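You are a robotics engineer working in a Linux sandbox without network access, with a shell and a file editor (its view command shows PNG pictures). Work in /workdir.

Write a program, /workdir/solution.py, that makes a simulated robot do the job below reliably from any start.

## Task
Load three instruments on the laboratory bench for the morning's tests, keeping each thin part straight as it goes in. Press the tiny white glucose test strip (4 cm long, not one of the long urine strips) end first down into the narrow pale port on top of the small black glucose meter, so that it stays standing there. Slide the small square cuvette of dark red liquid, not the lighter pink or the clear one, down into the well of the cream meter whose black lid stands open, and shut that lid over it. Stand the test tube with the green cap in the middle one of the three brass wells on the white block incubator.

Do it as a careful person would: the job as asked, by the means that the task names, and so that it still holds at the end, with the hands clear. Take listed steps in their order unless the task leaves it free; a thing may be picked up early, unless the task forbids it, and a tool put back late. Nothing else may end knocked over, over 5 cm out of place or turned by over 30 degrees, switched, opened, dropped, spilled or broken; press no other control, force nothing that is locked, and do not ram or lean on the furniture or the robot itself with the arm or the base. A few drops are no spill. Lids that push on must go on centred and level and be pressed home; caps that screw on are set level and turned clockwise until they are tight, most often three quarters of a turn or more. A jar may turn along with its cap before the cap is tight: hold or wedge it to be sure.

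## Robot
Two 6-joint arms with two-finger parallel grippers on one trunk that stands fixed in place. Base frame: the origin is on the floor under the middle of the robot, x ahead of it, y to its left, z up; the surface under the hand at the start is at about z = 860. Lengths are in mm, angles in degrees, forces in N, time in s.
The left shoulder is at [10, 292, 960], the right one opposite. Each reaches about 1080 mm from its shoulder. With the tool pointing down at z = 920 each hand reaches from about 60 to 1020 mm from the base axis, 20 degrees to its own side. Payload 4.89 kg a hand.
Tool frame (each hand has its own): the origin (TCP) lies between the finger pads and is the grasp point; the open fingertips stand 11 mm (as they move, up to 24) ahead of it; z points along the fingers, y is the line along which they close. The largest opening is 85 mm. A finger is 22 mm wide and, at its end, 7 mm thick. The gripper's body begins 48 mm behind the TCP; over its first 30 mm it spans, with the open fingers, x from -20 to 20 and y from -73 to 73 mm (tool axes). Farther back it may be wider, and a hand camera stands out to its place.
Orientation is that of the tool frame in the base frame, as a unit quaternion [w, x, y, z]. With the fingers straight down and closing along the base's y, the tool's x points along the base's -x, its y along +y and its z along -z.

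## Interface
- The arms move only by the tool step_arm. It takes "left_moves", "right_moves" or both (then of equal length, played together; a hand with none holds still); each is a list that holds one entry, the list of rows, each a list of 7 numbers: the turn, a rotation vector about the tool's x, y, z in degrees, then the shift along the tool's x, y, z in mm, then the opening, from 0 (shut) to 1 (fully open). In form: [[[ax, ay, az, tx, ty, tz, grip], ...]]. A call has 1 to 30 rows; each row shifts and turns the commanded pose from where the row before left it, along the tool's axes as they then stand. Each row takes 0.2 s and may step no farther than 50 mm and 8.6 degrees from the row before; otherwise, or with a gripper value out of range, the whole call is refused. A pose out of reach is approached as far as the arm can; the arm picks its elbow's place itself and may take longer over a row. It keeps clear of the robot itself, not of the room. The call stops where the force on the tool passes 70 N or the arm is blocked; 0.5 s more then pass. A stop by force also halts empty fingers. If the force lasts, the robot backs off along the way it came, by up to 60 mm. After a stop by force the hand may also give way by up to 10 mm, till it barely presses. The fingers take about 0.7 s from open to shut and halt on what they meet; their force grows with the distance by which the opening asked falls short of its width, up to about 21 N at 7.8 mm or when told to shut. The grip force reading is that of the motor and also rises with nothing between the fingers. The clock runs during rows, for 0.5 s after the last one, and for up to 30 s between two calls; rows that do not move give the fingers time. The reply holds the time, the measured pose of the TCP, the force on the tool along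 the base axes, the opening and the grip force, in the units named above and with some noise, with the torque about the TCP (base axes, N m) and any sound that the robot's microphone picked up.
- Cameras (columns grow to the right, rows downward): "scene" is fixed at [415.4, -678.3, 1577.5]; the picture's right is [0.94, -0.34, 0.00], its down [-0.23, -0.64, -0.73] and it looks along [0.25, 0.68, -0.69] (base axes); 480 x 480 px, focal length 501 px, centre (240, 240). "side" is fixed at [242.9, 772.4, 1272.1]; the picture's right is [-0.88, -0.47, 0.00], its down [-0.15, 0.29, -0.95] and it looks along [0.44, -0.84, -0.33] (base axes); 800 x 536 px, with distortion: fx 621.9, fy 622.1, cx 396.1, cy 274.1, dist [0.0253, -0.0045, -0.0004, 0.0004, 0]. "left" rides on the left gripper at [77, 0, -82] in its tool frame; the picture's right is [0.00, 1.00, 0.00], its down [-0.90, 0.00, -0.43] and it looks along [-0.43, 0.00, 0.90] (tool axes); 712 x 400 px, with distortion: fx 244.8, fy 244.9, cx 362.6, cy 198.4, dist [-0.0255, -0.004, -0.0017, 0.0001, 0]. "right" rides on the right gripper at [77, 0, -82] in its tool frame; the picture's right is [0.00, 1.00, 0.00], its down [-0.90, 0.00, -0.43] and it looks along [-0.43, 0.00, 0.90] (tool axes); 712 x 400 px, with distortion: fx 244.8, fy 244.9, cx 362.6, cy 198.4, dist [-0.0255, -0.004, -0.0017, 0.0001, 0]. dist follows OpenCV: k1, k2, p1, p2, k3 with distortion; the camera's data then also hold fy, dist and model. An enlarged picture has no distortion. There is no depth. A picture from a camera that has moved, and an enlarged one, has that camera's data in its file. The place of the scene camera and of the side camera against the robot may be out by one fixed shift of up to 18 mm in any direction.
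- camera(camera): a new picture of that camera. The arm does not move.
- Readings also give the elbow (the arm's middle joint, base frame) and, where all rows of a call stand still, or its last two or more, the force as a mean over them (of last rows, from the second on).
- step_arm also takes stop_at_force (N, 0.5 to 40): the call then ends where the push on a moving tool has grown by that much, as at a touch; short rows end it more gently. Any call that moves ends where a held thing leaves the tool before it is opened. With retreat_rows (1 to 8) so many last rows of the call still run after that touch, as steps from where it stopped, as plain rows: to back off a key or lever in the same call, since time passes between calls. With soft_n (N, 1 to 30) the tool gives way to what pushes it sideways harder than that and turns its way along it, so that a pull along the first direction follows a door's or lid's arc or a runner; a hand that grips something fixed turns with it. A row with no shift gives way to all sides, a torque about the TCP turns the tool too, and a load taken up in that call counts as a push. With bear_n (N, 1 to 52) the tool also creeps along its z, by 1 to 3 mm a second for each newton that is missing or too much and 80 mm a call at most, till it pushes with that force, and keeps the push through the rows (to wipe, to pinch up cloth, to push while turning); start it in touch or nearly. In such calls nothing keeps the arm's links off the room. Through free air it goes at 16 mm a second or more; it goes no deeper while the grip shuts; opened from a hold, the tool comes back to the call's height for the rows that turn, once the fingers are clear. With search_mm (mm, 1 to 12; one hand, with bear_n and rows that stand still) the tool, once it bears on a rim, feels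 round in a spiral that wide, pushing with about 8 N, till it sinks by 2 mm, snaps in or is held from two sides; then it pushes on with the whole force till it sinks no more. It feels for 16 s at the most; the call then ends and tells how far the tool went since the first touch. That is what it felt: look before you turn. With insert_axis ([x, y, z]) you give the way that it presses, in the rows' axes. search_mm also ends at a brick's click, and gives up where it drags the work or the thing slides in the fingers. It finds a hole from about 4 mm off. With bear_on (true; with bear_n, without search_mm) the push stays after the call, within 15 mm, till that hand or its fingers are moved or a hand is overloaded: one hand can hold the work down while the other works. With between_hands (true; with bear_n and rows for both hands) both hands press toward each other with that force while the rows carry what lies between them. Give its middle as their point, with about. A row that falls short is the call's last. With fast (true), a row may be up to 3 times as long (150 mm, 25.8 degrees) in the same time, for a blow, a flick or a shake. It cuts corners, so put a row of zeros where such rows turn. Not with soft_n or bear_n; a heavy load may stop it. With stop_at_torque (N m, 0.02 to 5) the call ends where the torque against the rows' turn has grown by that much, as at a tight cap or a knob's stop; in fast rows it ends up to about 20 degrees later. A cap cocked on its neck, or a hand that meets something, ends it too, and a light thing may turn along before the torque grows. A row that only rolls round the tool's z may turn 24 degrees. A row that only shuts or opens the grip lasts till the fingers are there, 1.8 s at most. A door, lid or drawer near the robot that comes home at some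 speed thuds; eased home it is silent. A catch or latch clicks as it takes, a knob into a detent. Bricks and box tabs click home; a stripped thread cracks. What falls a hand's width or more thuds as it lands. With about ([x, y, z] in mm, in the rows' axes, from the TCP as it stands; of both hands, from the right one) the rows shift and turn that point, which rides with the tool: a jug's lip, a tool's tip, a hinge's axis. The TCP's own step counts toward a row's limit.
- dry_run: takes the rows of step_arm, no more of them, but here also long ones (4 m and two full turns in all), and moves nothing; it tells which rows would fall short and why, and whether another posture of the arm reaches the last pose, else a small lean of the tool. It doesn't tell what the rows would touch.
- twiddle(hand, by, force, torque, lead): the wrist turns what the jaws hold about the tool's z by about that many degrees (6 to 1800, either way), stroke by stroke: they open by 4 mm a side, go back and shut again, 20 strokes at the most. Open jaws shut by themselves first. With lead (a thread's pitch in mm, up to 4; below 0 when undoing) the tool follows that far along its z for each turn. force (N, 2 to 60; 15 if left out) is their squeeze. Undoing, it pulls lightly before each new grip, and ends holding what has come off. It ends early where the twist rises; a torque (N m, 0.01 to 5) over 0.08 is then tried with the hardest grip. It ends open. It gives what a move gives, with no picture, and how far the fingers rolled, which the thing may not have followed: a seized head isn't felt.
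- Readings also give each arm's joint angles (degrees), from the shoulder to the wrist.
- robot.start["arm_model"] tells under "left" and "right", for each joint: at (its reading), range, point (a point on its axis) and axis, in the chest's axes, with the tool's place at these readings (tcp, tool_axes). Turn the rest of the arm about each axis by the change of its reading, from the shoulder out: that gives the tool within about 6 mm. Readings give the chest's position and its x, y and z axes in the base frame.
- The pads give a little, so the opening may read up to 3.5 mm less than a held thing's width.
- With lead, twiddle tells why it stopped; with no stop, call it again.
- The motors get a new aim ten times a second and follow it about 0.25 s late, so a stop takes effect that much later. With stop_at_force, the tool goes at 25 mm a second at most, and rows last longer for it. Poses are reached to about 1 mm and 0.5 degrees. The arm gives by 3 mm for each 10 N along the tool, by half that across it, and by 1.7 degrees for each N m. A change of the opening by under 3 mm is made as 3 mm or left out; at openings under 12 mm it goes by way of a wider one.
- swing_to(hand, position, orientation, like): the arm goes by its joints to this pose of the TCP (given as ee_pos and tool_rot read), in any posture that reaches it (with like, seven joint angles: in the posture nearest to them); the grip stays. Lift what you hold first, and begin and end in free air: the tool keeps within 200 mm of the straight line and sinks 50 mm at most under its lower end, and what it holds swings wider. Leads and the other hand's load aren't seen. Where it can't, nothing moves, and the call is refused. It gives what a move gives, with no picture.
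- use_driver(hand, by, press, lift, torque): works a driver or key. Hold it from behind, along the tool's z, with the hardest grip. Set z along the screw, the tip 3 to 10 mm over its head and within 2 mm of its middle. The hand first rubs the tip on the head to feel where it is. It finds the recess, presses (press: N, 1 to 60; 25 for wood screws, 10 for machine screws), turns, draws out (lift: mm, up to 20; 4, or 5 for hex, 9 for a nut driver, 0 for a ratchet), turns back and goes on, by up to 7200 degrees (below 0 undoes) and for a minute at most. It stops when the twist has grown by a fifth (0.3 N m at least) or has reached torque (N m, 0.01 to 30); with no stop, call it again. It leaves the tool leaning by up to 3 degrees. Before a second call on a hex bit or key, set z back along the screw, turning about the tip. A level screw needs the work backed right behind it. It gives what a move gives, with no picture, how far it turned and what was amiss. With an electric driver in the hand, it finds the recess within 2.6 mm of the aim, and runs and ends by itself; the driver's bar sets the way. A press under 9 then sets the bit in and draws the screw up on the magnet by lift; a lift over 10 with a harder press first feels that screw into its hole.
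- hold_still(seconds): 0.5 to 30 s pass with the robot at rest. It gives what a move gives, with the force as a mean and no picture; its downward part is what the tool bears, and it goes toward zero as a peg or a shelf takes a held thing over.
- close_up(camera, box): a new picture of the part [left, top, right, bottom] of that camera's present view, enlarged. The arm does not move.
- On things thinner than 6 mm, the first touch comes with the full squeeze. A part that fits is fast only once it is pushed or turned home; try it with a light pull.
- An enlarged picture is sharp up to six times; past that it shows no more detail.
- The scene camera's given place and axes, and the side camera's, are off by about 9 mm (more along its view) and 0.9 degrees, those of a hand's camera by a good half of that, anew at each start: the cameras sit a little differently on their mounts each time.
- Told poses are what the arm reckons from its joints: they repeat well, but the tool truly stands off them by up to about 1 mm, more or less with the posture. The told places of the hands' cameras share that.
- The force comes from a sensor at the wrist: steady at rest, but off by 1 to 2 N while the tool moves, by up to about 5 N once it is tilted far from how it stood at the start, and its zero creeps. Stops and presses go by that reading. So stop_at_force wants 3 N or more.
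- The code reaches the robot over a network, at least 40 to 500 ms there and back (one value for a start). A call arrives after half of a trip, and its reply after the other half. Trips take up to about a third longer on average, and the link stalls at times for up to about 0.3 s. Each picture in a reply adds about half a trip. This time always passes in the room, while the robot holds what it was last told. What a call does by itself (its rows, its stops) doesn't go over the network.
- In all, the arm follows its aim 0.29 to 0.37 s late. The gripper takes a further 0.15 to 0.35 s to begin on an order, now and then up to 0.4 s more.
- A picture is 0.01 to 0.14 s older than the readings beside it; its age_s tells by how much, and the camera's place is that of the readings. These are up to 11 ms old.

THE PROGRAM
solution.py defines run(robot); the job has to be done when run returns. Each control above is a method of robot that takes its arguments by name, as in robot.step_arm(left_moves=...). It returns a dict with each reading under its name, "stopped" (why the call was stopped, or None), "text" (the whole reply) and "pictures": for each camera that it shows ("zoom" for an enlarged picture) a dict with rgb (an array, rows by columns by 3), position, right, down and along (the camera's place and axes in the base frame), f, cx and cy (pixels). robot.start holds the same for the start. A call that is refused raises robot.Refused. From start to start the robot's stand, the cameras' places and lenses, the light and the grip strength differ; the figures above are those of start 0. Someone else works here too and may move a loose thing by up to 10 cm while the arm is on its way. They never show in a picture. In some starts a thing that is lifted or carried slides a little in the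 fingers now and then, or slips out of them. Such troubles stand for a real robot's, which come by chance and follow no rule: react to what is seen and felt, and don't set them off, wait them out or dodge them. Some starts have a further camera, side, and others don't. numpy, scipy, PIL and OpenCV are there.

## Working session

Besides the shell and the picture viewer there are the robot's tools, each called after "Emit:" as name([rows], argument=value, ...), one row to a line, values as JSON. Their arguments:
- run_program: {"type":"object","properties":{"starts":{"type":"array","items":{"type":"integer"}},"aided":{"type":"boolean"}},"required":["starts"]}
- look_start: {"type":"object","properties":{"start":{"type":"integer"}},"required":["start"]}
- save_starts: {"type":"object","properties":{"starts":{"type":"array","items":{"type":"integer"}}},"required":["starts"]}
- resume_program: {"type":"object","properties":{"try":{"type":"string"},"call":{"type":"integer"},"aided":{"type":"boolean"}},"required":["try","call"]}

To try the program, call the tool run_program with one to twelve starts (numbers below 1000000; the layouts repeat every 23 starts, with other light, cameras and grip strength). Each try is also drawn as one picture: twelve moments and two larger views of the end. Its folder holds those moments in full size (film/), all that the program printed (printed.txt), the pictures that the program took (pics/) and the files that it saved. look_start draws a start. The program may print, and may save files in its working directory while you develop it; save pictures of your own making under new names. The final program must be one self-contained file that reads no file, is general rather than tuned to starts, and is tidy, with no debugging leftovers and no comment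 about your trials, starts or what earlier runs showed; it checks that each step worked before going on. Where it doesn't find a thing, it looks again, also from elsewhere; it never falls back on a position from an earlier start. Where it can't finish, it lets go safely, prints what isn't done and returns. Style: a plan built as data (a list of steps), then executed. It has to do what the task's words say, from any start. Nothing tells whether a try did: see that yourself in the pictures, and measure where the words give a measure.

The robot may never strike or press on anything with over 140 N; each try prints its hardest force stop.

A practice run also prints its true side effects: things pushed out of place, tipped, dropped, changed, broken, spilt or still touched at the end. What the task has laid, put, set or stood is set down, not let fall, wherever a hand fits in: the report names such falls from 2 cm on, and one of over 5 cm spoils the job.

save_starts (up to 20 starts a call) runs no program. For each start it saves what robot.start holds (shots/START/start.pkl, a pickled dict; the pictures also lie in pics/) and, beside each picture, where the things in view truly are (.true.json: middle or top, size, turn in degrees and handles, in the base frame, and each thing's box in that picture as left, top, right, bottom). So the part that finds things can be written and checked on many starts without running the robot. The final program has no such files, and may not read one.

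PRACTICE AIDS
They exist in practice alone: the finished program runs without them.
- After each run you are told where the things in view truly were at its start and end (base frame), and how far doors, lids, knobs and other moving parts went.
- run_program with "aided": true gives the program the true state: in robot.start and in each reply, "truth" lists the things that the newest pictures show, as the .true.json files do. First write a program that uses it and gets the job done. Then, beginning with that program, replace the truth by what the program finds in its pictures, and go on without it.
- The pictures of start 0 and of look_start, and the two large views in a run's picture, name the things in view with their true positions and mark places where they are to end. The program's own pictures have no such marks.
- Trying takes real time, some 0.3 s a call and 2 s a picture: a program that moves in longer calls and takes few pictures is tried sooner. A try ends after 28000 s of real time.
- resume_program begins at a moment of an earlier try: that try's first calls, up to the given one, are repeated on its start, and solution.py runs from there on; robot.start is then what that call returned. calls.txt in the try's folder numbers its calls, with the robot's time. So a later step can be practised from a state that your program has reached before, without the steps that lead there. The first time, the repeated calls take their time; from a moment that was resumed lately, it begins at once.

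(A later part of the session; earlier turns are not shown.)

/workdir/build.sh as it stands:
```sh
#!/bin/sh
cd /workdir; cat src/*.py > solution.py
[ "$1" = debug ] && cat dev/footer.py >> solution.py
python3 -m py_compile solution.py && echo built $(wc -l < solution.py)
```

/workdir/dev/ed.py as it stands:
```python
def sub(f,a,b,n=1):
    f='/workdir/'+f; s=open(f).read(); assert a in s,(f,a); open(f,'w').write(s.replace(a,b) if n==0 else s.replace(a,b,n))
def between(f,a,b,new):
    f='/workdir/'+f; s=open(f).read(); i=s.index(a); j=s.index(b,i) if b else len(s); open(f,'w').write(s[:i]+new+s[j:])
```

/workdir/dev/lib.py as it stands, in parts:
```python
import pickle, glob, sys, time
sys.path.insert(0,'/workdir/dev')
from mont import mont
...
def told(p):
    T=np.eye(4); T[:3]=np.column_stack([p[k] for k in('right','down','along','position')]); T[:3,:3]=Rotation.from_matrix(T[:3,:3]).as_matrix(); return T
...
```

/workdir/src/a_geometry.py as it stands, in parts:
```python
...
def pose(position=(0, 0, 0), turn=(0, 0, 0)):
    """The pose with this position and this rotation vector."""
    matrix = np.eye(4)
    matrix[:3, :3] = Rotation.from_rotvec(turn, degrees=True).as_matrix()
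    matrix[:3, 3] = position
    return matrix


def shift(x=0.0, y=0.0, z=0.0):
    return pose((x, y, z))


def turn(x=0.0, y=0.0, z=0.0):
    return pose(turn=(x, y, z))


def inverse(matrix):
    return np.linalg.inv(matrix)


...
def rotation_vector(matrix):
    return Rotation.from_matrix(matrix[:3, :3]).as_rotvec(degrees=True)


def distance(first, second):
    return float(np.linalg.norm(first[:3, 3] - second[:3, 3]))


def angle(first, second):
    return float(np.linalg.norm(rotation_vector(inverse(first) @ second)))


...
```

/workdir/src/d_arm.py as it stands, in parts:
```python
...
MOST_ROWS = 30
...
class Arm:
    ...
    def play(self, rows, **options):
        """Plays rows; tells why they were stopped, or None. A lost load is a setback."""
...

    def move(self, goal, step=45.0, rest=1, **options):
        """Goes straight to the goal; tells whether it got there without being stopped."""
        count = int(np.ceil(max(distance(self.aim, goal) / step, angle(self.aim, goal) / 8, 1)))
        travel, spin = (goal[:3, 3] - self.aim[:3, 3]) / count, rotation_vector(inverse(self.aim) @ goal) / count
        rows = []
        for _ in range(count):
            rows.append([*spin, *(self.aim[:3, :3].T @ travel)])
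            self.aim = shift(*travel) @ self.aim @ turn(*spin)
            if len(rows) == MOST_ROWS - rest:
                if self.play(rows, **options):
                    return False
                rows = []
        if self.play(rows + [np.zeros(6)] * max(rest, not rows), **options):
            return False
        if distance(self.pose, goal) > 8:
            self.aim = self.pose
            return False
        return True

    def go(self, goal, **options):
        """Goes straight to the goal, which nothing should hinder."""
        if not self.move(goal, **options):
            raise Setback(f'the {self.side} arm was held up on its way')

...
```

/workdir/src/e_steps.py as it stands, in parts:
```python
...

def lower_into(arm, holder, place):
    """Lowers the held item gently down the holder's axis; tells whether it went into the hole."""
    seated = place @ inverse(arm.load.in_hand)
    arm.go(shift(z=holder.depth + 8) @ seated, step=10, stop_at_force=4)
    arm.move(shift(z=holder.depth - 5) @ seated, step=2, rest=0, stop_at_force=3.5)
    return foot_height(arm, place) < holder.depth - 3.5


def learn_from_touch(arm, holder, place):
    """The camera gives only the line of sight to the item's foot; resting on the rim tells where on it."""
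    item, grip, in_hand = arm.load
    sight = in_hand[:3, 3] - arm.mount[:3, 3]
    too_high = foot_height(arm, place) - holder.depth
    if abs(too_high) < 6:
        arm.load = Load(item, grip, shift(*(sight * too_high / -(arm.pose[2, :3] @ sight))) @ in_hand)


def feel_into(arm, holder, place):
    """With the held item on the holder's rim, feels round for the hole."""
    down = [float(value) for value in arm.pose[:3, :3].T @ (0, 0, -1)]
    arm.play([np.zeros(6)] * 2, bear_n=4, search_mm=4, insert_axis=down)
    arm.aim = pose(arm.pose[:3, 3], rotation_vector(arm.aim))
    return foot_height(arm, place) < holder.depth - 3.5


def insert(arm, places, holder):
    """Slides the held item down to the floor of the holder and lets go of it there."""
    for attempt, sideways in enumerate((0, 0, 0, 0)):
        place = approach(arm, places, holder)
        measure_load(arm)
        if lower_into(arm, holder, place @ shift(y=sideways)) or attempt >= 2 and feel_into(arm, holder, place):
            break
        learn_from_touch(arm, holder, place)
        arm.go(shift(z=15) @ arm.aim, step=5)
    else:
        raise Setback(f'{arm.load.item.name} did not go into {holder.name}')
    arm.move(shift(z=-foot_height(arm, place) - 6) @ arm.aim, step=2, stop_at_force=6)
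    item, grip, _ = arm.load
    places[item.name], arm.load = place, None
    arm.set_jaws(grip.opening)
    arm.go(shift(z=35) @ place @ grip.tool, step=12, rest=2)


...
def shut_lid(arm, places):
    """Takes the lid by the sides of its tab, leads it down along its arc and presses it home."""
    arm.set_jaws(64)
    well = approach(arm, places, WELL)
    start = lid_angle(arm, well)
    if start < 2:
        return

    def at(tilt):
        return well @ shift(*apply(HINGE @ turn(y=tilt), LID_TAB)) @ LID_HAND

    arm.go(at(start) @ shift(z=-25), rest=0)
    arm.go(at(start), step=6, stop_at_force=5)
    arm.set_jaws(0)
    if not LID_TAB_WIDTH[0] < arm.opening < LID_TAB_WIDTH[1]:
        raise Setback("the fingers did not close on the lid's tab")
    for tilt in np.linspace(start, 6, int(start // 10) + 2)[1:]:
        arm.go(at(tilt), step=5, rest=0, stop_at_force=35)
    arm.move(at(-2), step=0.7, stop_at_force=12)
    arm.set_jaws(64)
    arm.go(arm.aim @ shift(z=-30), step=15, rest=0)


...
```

```bash
cd /workdir; ls runs; cat runs/012_start2/trace.txt | cut -c1-200
```

```text
003_start0
004_start0
005_start0
006_start0
007_start1
007_start2
007_start3
007_start4
007_start5
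007_start6
007_start7
007_start8
008_start1
008_start2
008_start3
008_start4
008_start5
008_start6
009_start1
010_start1
011_start2
011_start3
011_start9
012_start2
   1.3 1 calibrate 2 aim [ 376.7   91.5 1273.6] off [ 0.  -0.1  0. ] [-0. -0. -0.] F [-0.1, 0.0, -0.1] open 85.2 {}
   3.7 2 go 7 aim [ 330.  250. 1150.] off [-0.6  0.6  0.3] [ 0.14 -0.34 -0.08] F [0.7, 0.3, -0.1] open 85.2 {}
   7.8 6 calibrate 2 aim [ 516.5 -218.3 1212.3] off [0.1 0.2 0. ] [0. 0. 0.] F [0.1, -0.5, 0.6] open 85.2 {}
  10.2 7 go 7 aim [ 330. -250. 1150.] off [-0.3  0.6 -0.5] [ 0.08 -0.09  0.14] F [-0.4, -0.5, 0.6] open 85.2 {}
  15.4 11 go 8 aim [ 540. -400. 1100.] off [ 0.5  0.3 -0.4] [-0.11 -0.11  0.11] F [-0.6, 0.4, 0.7] open 85.2 {}
  20.5 14 go 12 aim [ 539.21 -496.97 1040.  ] off [ 0.39  1.07 -0.2 ] [-0.08  0.24 -0.01] F [-0.1, -0.2, 0.5] open 85.2 {}
  22.1 15 go 3 aim [ 539.21 -496.97 1008.98] off [0.39 1.07 0.12] [-0.08  0.24 -0.17] F [-1.0, -0.9, 0.9] open 85.2 {}
  24.6 17 go 4 aim [ 539.44 -419.97  999.98] off [0.16 1.07 0.12] [-0.08  0.24 -0.17] F [-0.4, -1.2, 0.9] open 85.2 {}
  27.5 19 pick 2 aim [ 539.44 -419.97  999.98] off [0.16 0.97 0.12] [-0.08  0.24 -0.17] F [-0.4, -1.4, 0.3] open 30.4 {}
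  28.7 20 go 1 aim [ 539.44 -419.97 1040.  ] off [ 0.26  0.87 -0.4 ] [-0.16  0.16 -0.17] F [-0.3, 0.0, 0.1] open 30.4 {}
  32.5 21 go 14 aim [ 540. -400. 1100.] off [ 0.2  0.8 -0.7] [-0.34 -0.11  0.11] F [-0.9, -0.5, 0.0] open 30.4 {}
  37.1 24 go 12 aim [ 539.25 -457.53 1040.  ] off [-0.15  0.03 -0.8 ] [-0.    0.16  0.05] F [-0.4, -0.1, 1.4] open 30.4 {}
  38.9 25 go 4 aim [ 539.25 -457.53  983.  ] off [ 0.55  0.83 -0.3 ] [-0.    0.16  0.05] F [-0.2, -0.4, 0.8] open 30.4 {}
  42.0 27 go 3 aim [ 639.07 -380.31  983.  ] off [-0.57  0.41 -0.2 ] [-0.    0.16  0.05] F [-0.6, -0.2, 0.4] open 30.4 {}
  44.5 28 go 3 aim [ 639.07 -380.31  938.  ] off [ 0.23  1.11 -0.5 ] [-0.    0.16  0.05] F [-0.5, -0.3, 0.5] open 30.4 {}
  46.8 30 go 3 aim [ 639.42 -380.38  936.56] off [-0.12  0.98  0.14] [ 0.    0.16 -0.16] F [0.0, 0.7, 0.2] open 30.4 {}
  49.4 31 go 5 aim [ 639.42 -380.38  906.56] off [-0.02  0.88  0.14] [ 0.    0.16 -0.16] F [-0.4, -0.1, 0.6] open 30.4 {'stop_at_force': 5}
  52.0 33 pick 2 aim [ 639.42 -380.38  906.56] off [-0.12  0.88  0.14] [ 0.    0.16 -0.16] F [-0.6, -0.3, 0.6] open 1.6 {}
  54.4 34 go 7 aim [ 639.42 -380.38  955.56] off [ 0.28  1.08 -0.36] [ 0.    0.16 -0.16] F [-0.7, 0.0, 0.2] open 1.6 {}
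  55.6 35 go 1 aim [ 639.42 -380.38  998.96] off [ 0.08  0.78 -0.46] [ 0.08  0.24 -0.16] F [0.2, -1.0, 0.1] open 1.6 {}
  57.6 36 go 5 aim [ 539.56 -420.31  998.96] off [ 0.14  1.41 -0.06] [-0.08  0.24 -0.23] F [0.0, -0.4, 0.7] open 1.6 {}
  61.0 39 go 4 aim [ 559.44 -419.38  983.96] off [-0.34  1.08 -0.36] [-0.08  0.06 -0.23] F [-0.2, -0.9, 0.9] open 1.6 {'stop_at_force': 4}
  63.2 40 lower_into 7 aim [ 559.44 -419.38  970.96] off [-0.14  1.08  5.74] [-0.08  0.06 -0.23] F [-0.3, -0.8, 1.0] open 1.6 {'stop_at_force': 3.5}
  65.0 41 go 4 aim [ 559.3 -418.3  991.7] off [ 0.1 -0.1 -0.1] [-0.08  0.06 -0.23] F [-0.4, -0.4, 0.2] open 1.6 {}
  66.6 42 go 3 aim [ 539.49 -420.23  998.96] off [0.41 0.03 0.24] [-0.08  0.24 -0.23] F [-0.3, -0.1, 0.3] open 1.6 {}
  70.0 45 go 4 aim [ 559.46 -419.06  984.71] off [ 0.24 -0.14 -0.61] [-0.08  0.06 -0.23] F [-0.5, -0.8, 0.7] open 1.6 {'stop_at_force': 4}
  72.4 46 lower_into 7 aim [ 559.46 -419.06  971.71] off [ 0.54 -0.14 -0.61] [-0.08  0.06 -0.23] F [-0.4, -0.3, 0.9] open 1.6 {'stop_at_force': 3.5}
  74.9 47 insert 9 aim [ 559.46 -419.06  957.32] off [ 0.14 -0.24  5.38] [-0.08  0.06 -0.23] F [-0.3, -0.4, 1.1] open 1.6 {'stop_at_force': 6}
  76.9 48 insert 2 aim [ 559.6 -419.3  962.7] off [0. 0. 0.] [-0.08  0.06 -0.23] F [-0.4, -0.7, 0.3] open 30.0 {}
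  78.9 49 go 5 aim [ 559.53 -420.39  997.96] off [ 0.27  0.39 -0.16] [-0.08  0.24 -0.23] F [-0.4, -0.4, 0.5] open 30.0 {}
  80.7 51 go 1 aim [ 559.53 -420.39 1040.  ] off [ 0.17 -0.21  0.  ] [-0.16  0.16 -0.23] F [-0.8, -0.2, 0.2] open 30.0 {}
  84.1 52 go 12 aim [ 650. -130. 1120.] off [-0.4  1.  -0. ] [ 0.27  0.09 -0.31] F [-0.3, 0.0, 0.0] open 30.0 {}
  85.9 53 go 4 aim [ 720. -130. 1120.] off [ 0.2  0.3 -0.1] [ 0.16  0.09 -0.28] F [-0.7, -0.1, 0.6] open 30.0 {}
  88.6 56 go 2 aim [ 787.82 -135.67 1120.  ] off [-0.22  0.77 -0.1 ] [ 0.16  0.2  -0.28] F [-1.0, 0.4, 0.3] open 30.0 {}
  90.4 57 go 4 aim [ 787.82 -135.67 1041.34] off [0.18 0.67 0.16] [ 0.16 -0.02 -0.28] F [0.0, 0.1, 0.1] open 30.0 {}
  93.0 59 go 5 aim [ 827.83  -35.67 1031.34] off [-0.03  0.87 -0.04] [-0.11 -0.02  0.03] F [-0.5, -0.4, 0.2] open 30.0 {}
  95.5 61 go 4 aim [ 847.83  -80.67 1021.34] off [0.77 0.47 0.16] [-0.22 -0.02  0.06] F [0.3, -0.1, -0.1] open 30.0 {}
  98.2 63 pick 2 aim [ 847.83  -80.67 1021.34] off [0.67 0.57 0.06] [-0.11 -0.02  0.03] F [-0.3, 0.1, 0.1] open 32.8 {}
 100.2 64 go 5 aim [ 650.    -80.67 1040.  ] off [ 0.4   0.17 -0.8 ] [-0.22 -0.16  0.06] F [-0.2, -0.4, 0.4] open 32.8 {}
 102.5 65 go 6 aim [ 540. -130. 1100.] off [0.  0.4 0.1] [ 0.   -0.23 -0.23] F [0.1, -0.5, 0.2] open 32.8 {}
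 105.2 68 go 3 aim [ 544.77  -61.33 1040.  ] off [ 0.23  0.83 -0.1 ] [ 0.2  -0.09 -0.01] F [-0.7, -0.4, 0.1] open 32.8 {}
 107.1 69 go 4 aim [544.77 -61.33 954.99] off [ 0.43  0.63 -0.29] [ 0.09 -0.1   0.  ] F [-0.2, -0.2, 0.8] open 32.8 {}
 109.7 71 go 5 aim [553.76 -60.97 949.38] off [ 0.64 -0.03 -0.88] [-0.1  -0.02 -0.03] F [-0.6, -0.4, 0.4] open 32.8 {}
 112.0 73 go 3 aim [553.73 -60.54 944.68] off [ 0.57 -0.06 -0.18] [-0.25 -0.02 -0.24] F [-0.1, 0.2, 0.4] open 32.8 {}
 114.6 74 go 5 aim [553.73 -60.54 914.68] off [ 0.37  0.14 -0.38] [-0.25 -0.02 -0.24] F [-0.8, 0.3, 0.8] open 32.8 {'stop_at_force': 5}
 117.1 76 pick 2 aim [553.73 -60.54 914.68] off [ 0.37  0.14 -0.28] [-0.02 -0.02  0.17] F [-0.4, 0.2, 0.7] open 12.8 {}
 119.5 77 go 7 aim [553.73 -60.54 964.68] off [ 0.27  0.04 -0.28] [-0.02 -0.02  0.17] F [-0.6, -0.4, -0.5] open 12.8 {}
 121.0 78 go 2 aim [ 553.73  -60.54 1049.39] off [ 0.57  0.04 -0.89] [-0.02  0.09  0.17] F [-0.6, -0.2, -0.3] open 12.8 {}
 122.6 79 go 3 aim [ 650.    -80.45 1049.39] off [ 0.2  -0.15 -0.69] [-0.1  -0.27 -0.01] F [-0.2, -0.3, -0.7] open 12.8 {}
 125.0 80 go 7 aim [ 848.57  -80.45 1020.44] off [ 0.83  0.25 -0.54] [-0.1  -0.27 -0.01] F [-0.6, -0.3, 0.0] open 12.8 {}
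 127.9 83 go 3 aim [ 849.17  -80.47 1008.4 ] off [ 0.23  0.37 -0.1 ] [-0.08  0.14 -0.12] F [0.0, 0.0, 0.7] open 12.8 {'stop_at_force': 4}
 130.3 84 lower_into 7 aim [849.17 -80.47 995.4 ] off [ 0.23  0.47 -0.5 ] [-0.08  0.14 -0.12] F [-0.6, 0.0, 0.7] open 12.8 {'stop_at_force': 3.5}
 133.6 85 insert 12 aim [849.17 -80.47 974.92] off [0.73 0.77 5.98] [-0.08 -0.22 -0.12] F [-0.3, -0.1, 1.0] open 12.8 {'stop_at_force': 6}
 135.4 86 insert 2 aim [849.9 -79.7 980.9] off [0. 0. 0.] [-0.08 -0.22 -0.12] F [-0.4, 0.1, 0.6] open 31.6 {}
 137.4 87 go 5 aim [ 848.6   -80.38 1015.44] off [0.2  0.38 0.26] [-0.02 -0.02 -0.16] F [-0.6, -0.3, -0.5] open 31.6 {}
 140.1 89 shut_lid 2 aim [ 848.6   -80.38 1015.44] off [0.2  0.38 0.26] [-0.02 -0.02 -0.16] F [-0.6, 0.0, -0.5] open 63.6 {}
 141.7 90 go 3 aim [ 848.6   -80.38 1020.44] off [0.2  0.48 0.06] [-0.02 -0.02 -0.16] F [-0.5, -0.9, -0.2] open 64.0 {}
 143.5 92 go 1 aim [ 848.6   -80.38 1059.05] off [-0.7  -0.02 -0.45] [ 0.01 -0.13 -0.04] F [0.3, -0.5, 0.4] open 63.6 {}
 145.5 93 go 5 aim [ 769.47  -80.52 1059.05] off [-0.27 -0.38 -0.35] [ 0.16 -0.16  0.  ] F [0.1, -0.5, 0.1] open 63.6 {}
 148.9 95 go 4 aim [ 921.12  -80.32 1062.91] off [-0.22  0.42 -0.01] [0.06 0.1  0.05] F [-0.8, -0.1, 0.2] open 63.6 {}
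 151.1 96 go 6 aim [ 939.7   -80.3  1046.18] off [-0.5   0.4   0.32] [ 0.01 -0.01 -0.05] F [-1.0, 0.0, 0.5] open 63.6 {'stop_at_force': 5}
 153.2 97 shut_lid 2 aim [ 939.7   -80.3  1046.18] off [-0.5   0.2   0.32] [ 0.01 -0.01 -0.05] F [-0.8, 0.0, 0.7] open 44.0 {}
 154.9 98 go 4 aim [ 923.84  -80.32 1053.23] off [ 0.56  0.12 -0.23] [ 0.06 -0.31  0.05] F [1.4, -0.7, -1.1] open 44.0 {'stop_at_force': 35}
 156.8 99 go 4 aim [ 907.09  -80.34 1057.76] off [ 0.91  0.14 -0.06] [ 0.06 -0.31  0.05] F [1.3, -1.7, -1.0] open 44.0 {'stop_at_force': 35}
 158.6 100 go 4 aim [ 889.85  -80.36 1059.68] off [0.25 0.16 0.42] [ 0.06 -0.41  0.05] F [1.5, 0.4, 1.8] open 44.0 {'stop_at_force': 35}
 160.4 101 go 4 aim [ 872.51  -80.39 1058.93] off [0.69 0.29 0.77] [ 0.06 -0.41  0.05] F [0.9, -1.9, 2.9] open 44.0 {'stop_at_force': 35}
 162.2 102 go 4 aim [ 855.5   -80.41 1055.54] off [0.   0.21 1.26] [ 0.06 -0.41  0.05] F [0.5, -1.3, 3.0] open 44.0 {'stop_at_force': 35}
 164.0 103 go 4 aim [ 839.2   -80.43 1049.58] off [-0.7   0.43  1.12] [ 0.06 -0.41  0.05] F [-0.4, -1.3, 3.7] open 44.0 {'stop_at_force': 35}
 165.8 104 go 4 aim [ 824.01  -80.45 1041.2 ] off [-0.51 -0.05  1.8 ] [ 0.06 -0.41  0.05] F [-0.7, -2.4, 3.7] open 44.0 {'stop_at_force': 35}
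 167.6 105 go 4 aim [ 810.28  -80.47 1030.59] off [-0.38  0.17  2.11] [ 0.06 -0.41  0.05] F [-2.8, -2.3, 5.5] open 44.0 {'stop_at_force': 35}
 169.4 106 go 4 aim [ 798.33  -80.48 1018.01] off [-0.93  0.18  2.19] [ 0.06 -0.41  0.05] F [-3.9, -1.6, 4.8] open 44.0 {'stop_at_force': 35}
 171.2 107 go 4 aim [ 788.45  -80.5  1003.74] off [-1.35  0.1   1.96] [ 0.06 -0.31  0.05] F [-5.7, -2.2, 5.9] open 44.0 {'stop_at_force': 35}
 177.0 108 shut_lid 24 aim [781.47 -80.51 989.61] off [-2.27  0.11  0.09] [ 0.06 -0.16  0.05] F [-7.2, -1.5, 5.0] open 44.0 {'stop_at_force': 12}
 179.9 109 shut_lid 2 aim [781.47 -80.51 989.61] off [-2.17  0.11  0.09] [ 0.16 -0.16  0.  ] F [-0.7, 0.7, 0.6] open 64.4 {}
 181.3 110 go 2 aim [ 759.17  -80.54 1009.68] off [-0.17  0.04 -1.18] [ 0.16 -0.16  0.  ] F [-0.4, 0.0, -0.2] open 64.4 {}
 183.1 111 go 4 aim [ 769.47  -80.52 1059.05] off [ 0.03  0.52 -0.95] [ 0.16 -0.16  0.  ] F [-0.2, -0.2, -0.2] open 64.4 {}
 186.5 113 go 3 aim [ 650.    -80.52 1059.05] off [-0.6   0.02 -1.55] [ 0.16 -0.16  0.  ] F [-0.8, 0.5, 0.2] open 64.4 {}
 189.5 114 go 10 aim [ 400. -280. 1150.] off [ 0.  -0.2 -2.7] [-0.11 -0.11 -0.23] F [0.7, 0.2, 0.5] open 64.4 {}
 192.1 115 go 8 aim [ 650.  130. 1120.] off [-0.5  0.9  2.3] [-0.11 -0.02  0.03] F [-0.5, -0.7, -0.7] open 85.2 {}
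 193.9 116 go 4 aim [ 720.  130. 1120.] off [0.2 1.2 2.5] [-0.11 -0.27  0.03] F [-0.7, -0.6, -0.3] open 85.2 {}
 197.0 119 go 4 aim [ 797.74   99.49 1118.28] off [0.16 1.41 2.12] [ 0.03 -0.24  0.17] F [-0.6, -0.9, -0.9] open 85.2 {}
 199.0 121 go 2 aim [ 848.11  149.12 1118.28] off [-0.21  1.38  2.72] [ 0.03 -0.13  0.17] F [-0.6, -1.0, -0.8] open 85.2 {}
 200.6 122 go 3 aim [ 848.11  149.12 1105.27] off [0.19 1.38 2.93] [ 0.03 -0.24  0.17] F [-0.1, -0.7, -0.2] open 85.2 {}
 203.6 124 pick 2 aim [ 848.11  149.12 1105.27] off [0.19 1.38 3.03] [ 0.03 -0.24  0.17] F [-0.1, -0.7, -0.1] open 31.6 {}
 205.6 125 go 5 aim [ 650.    149.12 1105.27] off [-0.6   1.08  1.63] [ 0.03 -0.35  0.17] F [-0.3, -0.9, -0.6] open 32.0 {}
 208.4 126 go 9 aim [ 540.  400. 1100.] off [-0.3  1.2  1.3] [ 0.   -0.34 -0.23] F [0.1, -0.5, -0.5] open 32.0 {}
 211.4 129 go 4 aim [ 542.53  398.85 1025.09] off [-0.03  0.35  1.31] [-0.09 -0.21 -0.18] F [-0.1, -0.3, 0.0] open 31.6 {}
 214.1 131 go 5 aim [ 537.25  498.71 1025.09] off [-0.35  0.59  1.11] [-0.09 -0.21 -0.18] F [-0.4, -0.6, -0.2] open 32.0 {}
 216.8 133 go 4 aim [ 543.46  448.97 1025.09] off [-0.26  0.23  1.41] [ 0.   -0.24 -0.02] F [-0.2, -0.6, -0.9] open 32.0 {}
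 218.4 134 go 3 aim [543.46 448.97 995.75] off [-0.16  0.33  0.95] [ 0.15 -0.13  0.05] F [-0.6, -0.9, -0.5] open 31.6 {}
 222.0 136 go 3 aim [543.74 449.03 989.81] off [-0.24 -0.03  0.89] [-0.13 -0.13 -0.18] F [-0.4, -0.8, -0.5] open 32.0 {}
 224.6 137 go 5 aim [543.74 449.03 959.81] off [0.06 0.37 1.29] [-0.17 -0.13 -0.29] F [-0.3, -1.1, -0.2] open 31.6 {'stop_at_force': 5}
 227.1 139 pick 2 aim [543.74 449.03 959.81] off [0.06 0.37 1.29] [-0.17 -0.13 -0.29] F [-0.3, -0.8, -0.2] open 15.6 {}
 229.9 140 go 9 aim [ 543.74  449.03 1029.81] off [ 0.06 -0.03  1.09] [-0.17 -0.13 -0.29] F [-0.3, -1.0, -1.1] open 15.6 {}
 231.3 141 go 2 aim [ 543.74  449.03 1095.66] off [-0.84 -0.03  2.14] [-0.17 -0.13 -0.29] F [-0.5, -0.9, -1.0] open 15.6 {}
 234.1 142 go 8 aim [ 650.    149.55 1105.66] off [0.2  0.45 2.14] [ 0.15 -0.35  0.02] F [-0.9, -0.3, -0.9] open 15.6 {}
 236.5 143 go 7 aim [ 848.29  149.55 1105.66] off [0.21 1.15 3.14] [ 0.15 -0.35  0.02] F [-0.7, -0.9, -0.6] open 15.6 {}
 239.7 146 go 3 aim [ 848.67  149.63 1090.  ] off [-0.07  1.17  3.8 ] [ 0.19 -0.25 -0.1 ] F [-0.6, -0.9, -0.7] open 15.6 {'stop_at_force': 4}
 242.1 147 lower_into 7 aim [ 848.67  149.63 1077.  ] off [0.13 0.87 3.7 ] [ 0.04 -0.25 -0.17] F [-0.9, -0.7, -0.6] open 15.6 {'stop_at_force': 3.5}
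 243.9 148 go 4 aim [ 848.67  149.63 1092.  ] off [-0.07  0.97  3.6 ] [ 0.04 -0.25 -0.17] F [-0.5, -1.1, -0.9] open 15.6 {}
 245.5 149 go 3 aim [ 848.2   149.48 1105.66] off [0.2  1.12 3.34] [ 0.   -0.35 -0.04] F [-0.6, -0.7, -1.3] open 15.6 {}
 248.7 152 go 3 aim [ 850.77  149.52 1089.46] off [0.13 0.58 3.84] [ 0.16 -0.31 -0.22] F [-0.4, -0.6, -0.2] open 15.6 {'stop_at_force': 4}
 251.1 153 lower_into 7 aim [ 850.77  149.52 1076.46] off [0.33 0.38 3.54] [ 0.16 -0.31 -0.22] F [-0.4, -1.2, -0.5] open 15.6 {'stop_at_force': 3.5}
 252.9 154 go 4 aim [ 850.77  149.52 1091.46] off [-0.07  0.98  3.64] [ 0.16 -0.31 -0.22] F [-0.4, -0.9, -1.1] open 15.6 {}
 254.6 155 go 3 aim [ 848.17  149.45 1105.66] off [-0.27  0.65  3.34] [ 0.   -0.5  -0.04] F [-0.4, -1.0, -1.2] open 15.6 {}
 257.7 158 go 3 aim [ 852.28  149.44 1089.15] off [-0.88  0.96  3.55] [-0.05 -0.29  0.09] F [-0.4, -0.5, -0.6] open 15.6 {'stop_at_force': 4}
 260.1 159 lower_into 7 aim [ 852.28  149.44 1076.15] off [-0.68  1.06  3.95] [-0.05 -0.29  0.09] F [-0.8, -1.0, -0.2] open 15.6 {'stop_at_force': 3.5}
 282.1 160 insert 2 aim [ 852.28  149.44 1076.15] off [ -5.68   0.46 -32.15] [ 0.04 -1.13 -0.68] F [0.1, -2.6, 2.3] open 15.6 {'bear_n': 4, 'search_mm': 4, 'insert_axis': [0.6348313763251215, -0.00202
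 283.7 161 insert 4 aim [ 846.6   149.9  1038.08] off [-0.5   0.2   5.82] [ 0.04 -1.38 -0.67] F [-0.4, -1.2, -0.1] open 15.6 {'stop_at_force': 6}
 285.6 162 insert 2 aim [ 846.1  150.1 1043.9] off [0. 0. 0.] [ 0.04 -1.38 -0.67] F [-0.4, -1.1, -1.2] open 32.0 {}
 287.6 163 go 5 aim [ 848.08  149.51 1078.66] off [-0.98 -0.01 -0.46] [ 0.09 -1.37 -0.81] F [-0.8, -0.9, -0.9] open 32.0 {}
 290.2 165 go 5 aim [ 650.    149.51 1078.66] off [-0.5  -1.61 -5.16] [ 0.13 -1.48 -0.7 ] F [-0.4, -0.7, -0.8] open 32.0 {}
 293.0 166 go 9 aim [ 400.  280. 1150.] off [ -3.3  -3.3 -11.5] [ 0.57 -1.49 -0.34] F [0.0, 0.1, -0.4] open 32.0 {}
 294.4 167 back_off 2 aim [ 396.7  276.7 1138.5] off [ 0.1 -0.1  0. ] [-0. -0. -0.] F [-0.1, -0.2, -0.4] open 32.0 {}
 296.0 168 go 3 aim [ 400.  280. 1150.] off [-0.3  0.3 -0.2] [-0.11  0.34 -0.34] F [-0.1, -0.3, -0.6] open 32.0 {}
```

```bash
cd /workdir && cat > /tmp/e1.py <<'EOF'
import sys; sys.path.insert(0,'/workdir/dev')
from ed import *
between('src/d_arm.py','    def move(self, goal','    def go(self','''    def move(self, goal, step=45.0, rest=1, guided=False, **options):
        """Goes straight to the goal; tells whether it got there without being stopped.

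        Rows start from the robot's own aim, which is not told. The poses reached show
        where it is, unless the hand is guided by what it holds.
        """
        count = int(np.ceil(max(distance(self.aim, goal) / step, angle(self.aim, goal) / 8, 1)))
        travel, spin = (goal[:3, 3] - self.aim[:3, 3]) / count, rotation_vector(inverse(self.aim) @ goal) / count
        rows = []
        for _ in range(count):
            rows.append([*spin, *(self.aim[:3, :3].T @ travel)])
            self.aim = shift(*travel) @ self.aim @ turn(*spin)
            if len(rows) == MOST_ROWS - rest:
                if self.play(rows, **options):
                    return False
                rows = []
        if self.play(rows + [np.zeros(6)] * max(rest, not rows), **options):
            return False
        if distance(self.pose, goal) > 8:
            self.aim = self.pose
            return False
        if not guided:
            error = inverse(self.aim) @ self.pose
            self.aim = self.aim @ pose(0.5 * error[:3, 3], 0.3 * rotation_vector(error))
        return True

''')
between('src/e_steps.py','def lower_into','def learn_from_touch','''def lower_into(arm, holder, place):
    """Lowers the held item gently down the holder's axis; tells whether it went into the hole."""
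    seated = place @ inverse(arm.load.in_hand)
    for height in (9, 4):
        if not arm.move(shift(z=holder.depth + height) @ seated, step=8, stop_at_force=4):
            return False
    return arm.move(shift(z=holder.depth - 7) @ seated, step=2, guided=True, stop_at_force=3.5)


''')
sub('src/e_steps.py',"""    arm.aim = pose(arm.pose[:3, 3], rotation_vector(arm.aim))
    return foot""","""    arm.aim = arm.pose
    return foot""")
sub('src/e_steps.py',"""    for attempt, sideways in enumerate((0, 0, 0, 0)):""","""    for tries in range(4):""")
sub('src/e_steps.py',"place @ shift(y=sideways)) or attempt >= 2","place) or tries >= 2")
sub('src/e_steps.py',"step=2, stop_at_force=6)","step=2, guided=True, stop_at_force=6)")
sub('src/e_steps.py',"step=5, rest=0, stop_at_force=35)","step=5, rest=0, guided=True, stop_at_force=35)")
sub('src/e_steps.py',"step=0.7, stop_at_force=12)","step=0.7, guided=True, stop_at_force=12)")
EOF
python3 /tmp/e1.py && ./build.sh debug
```

```text
built 942
```

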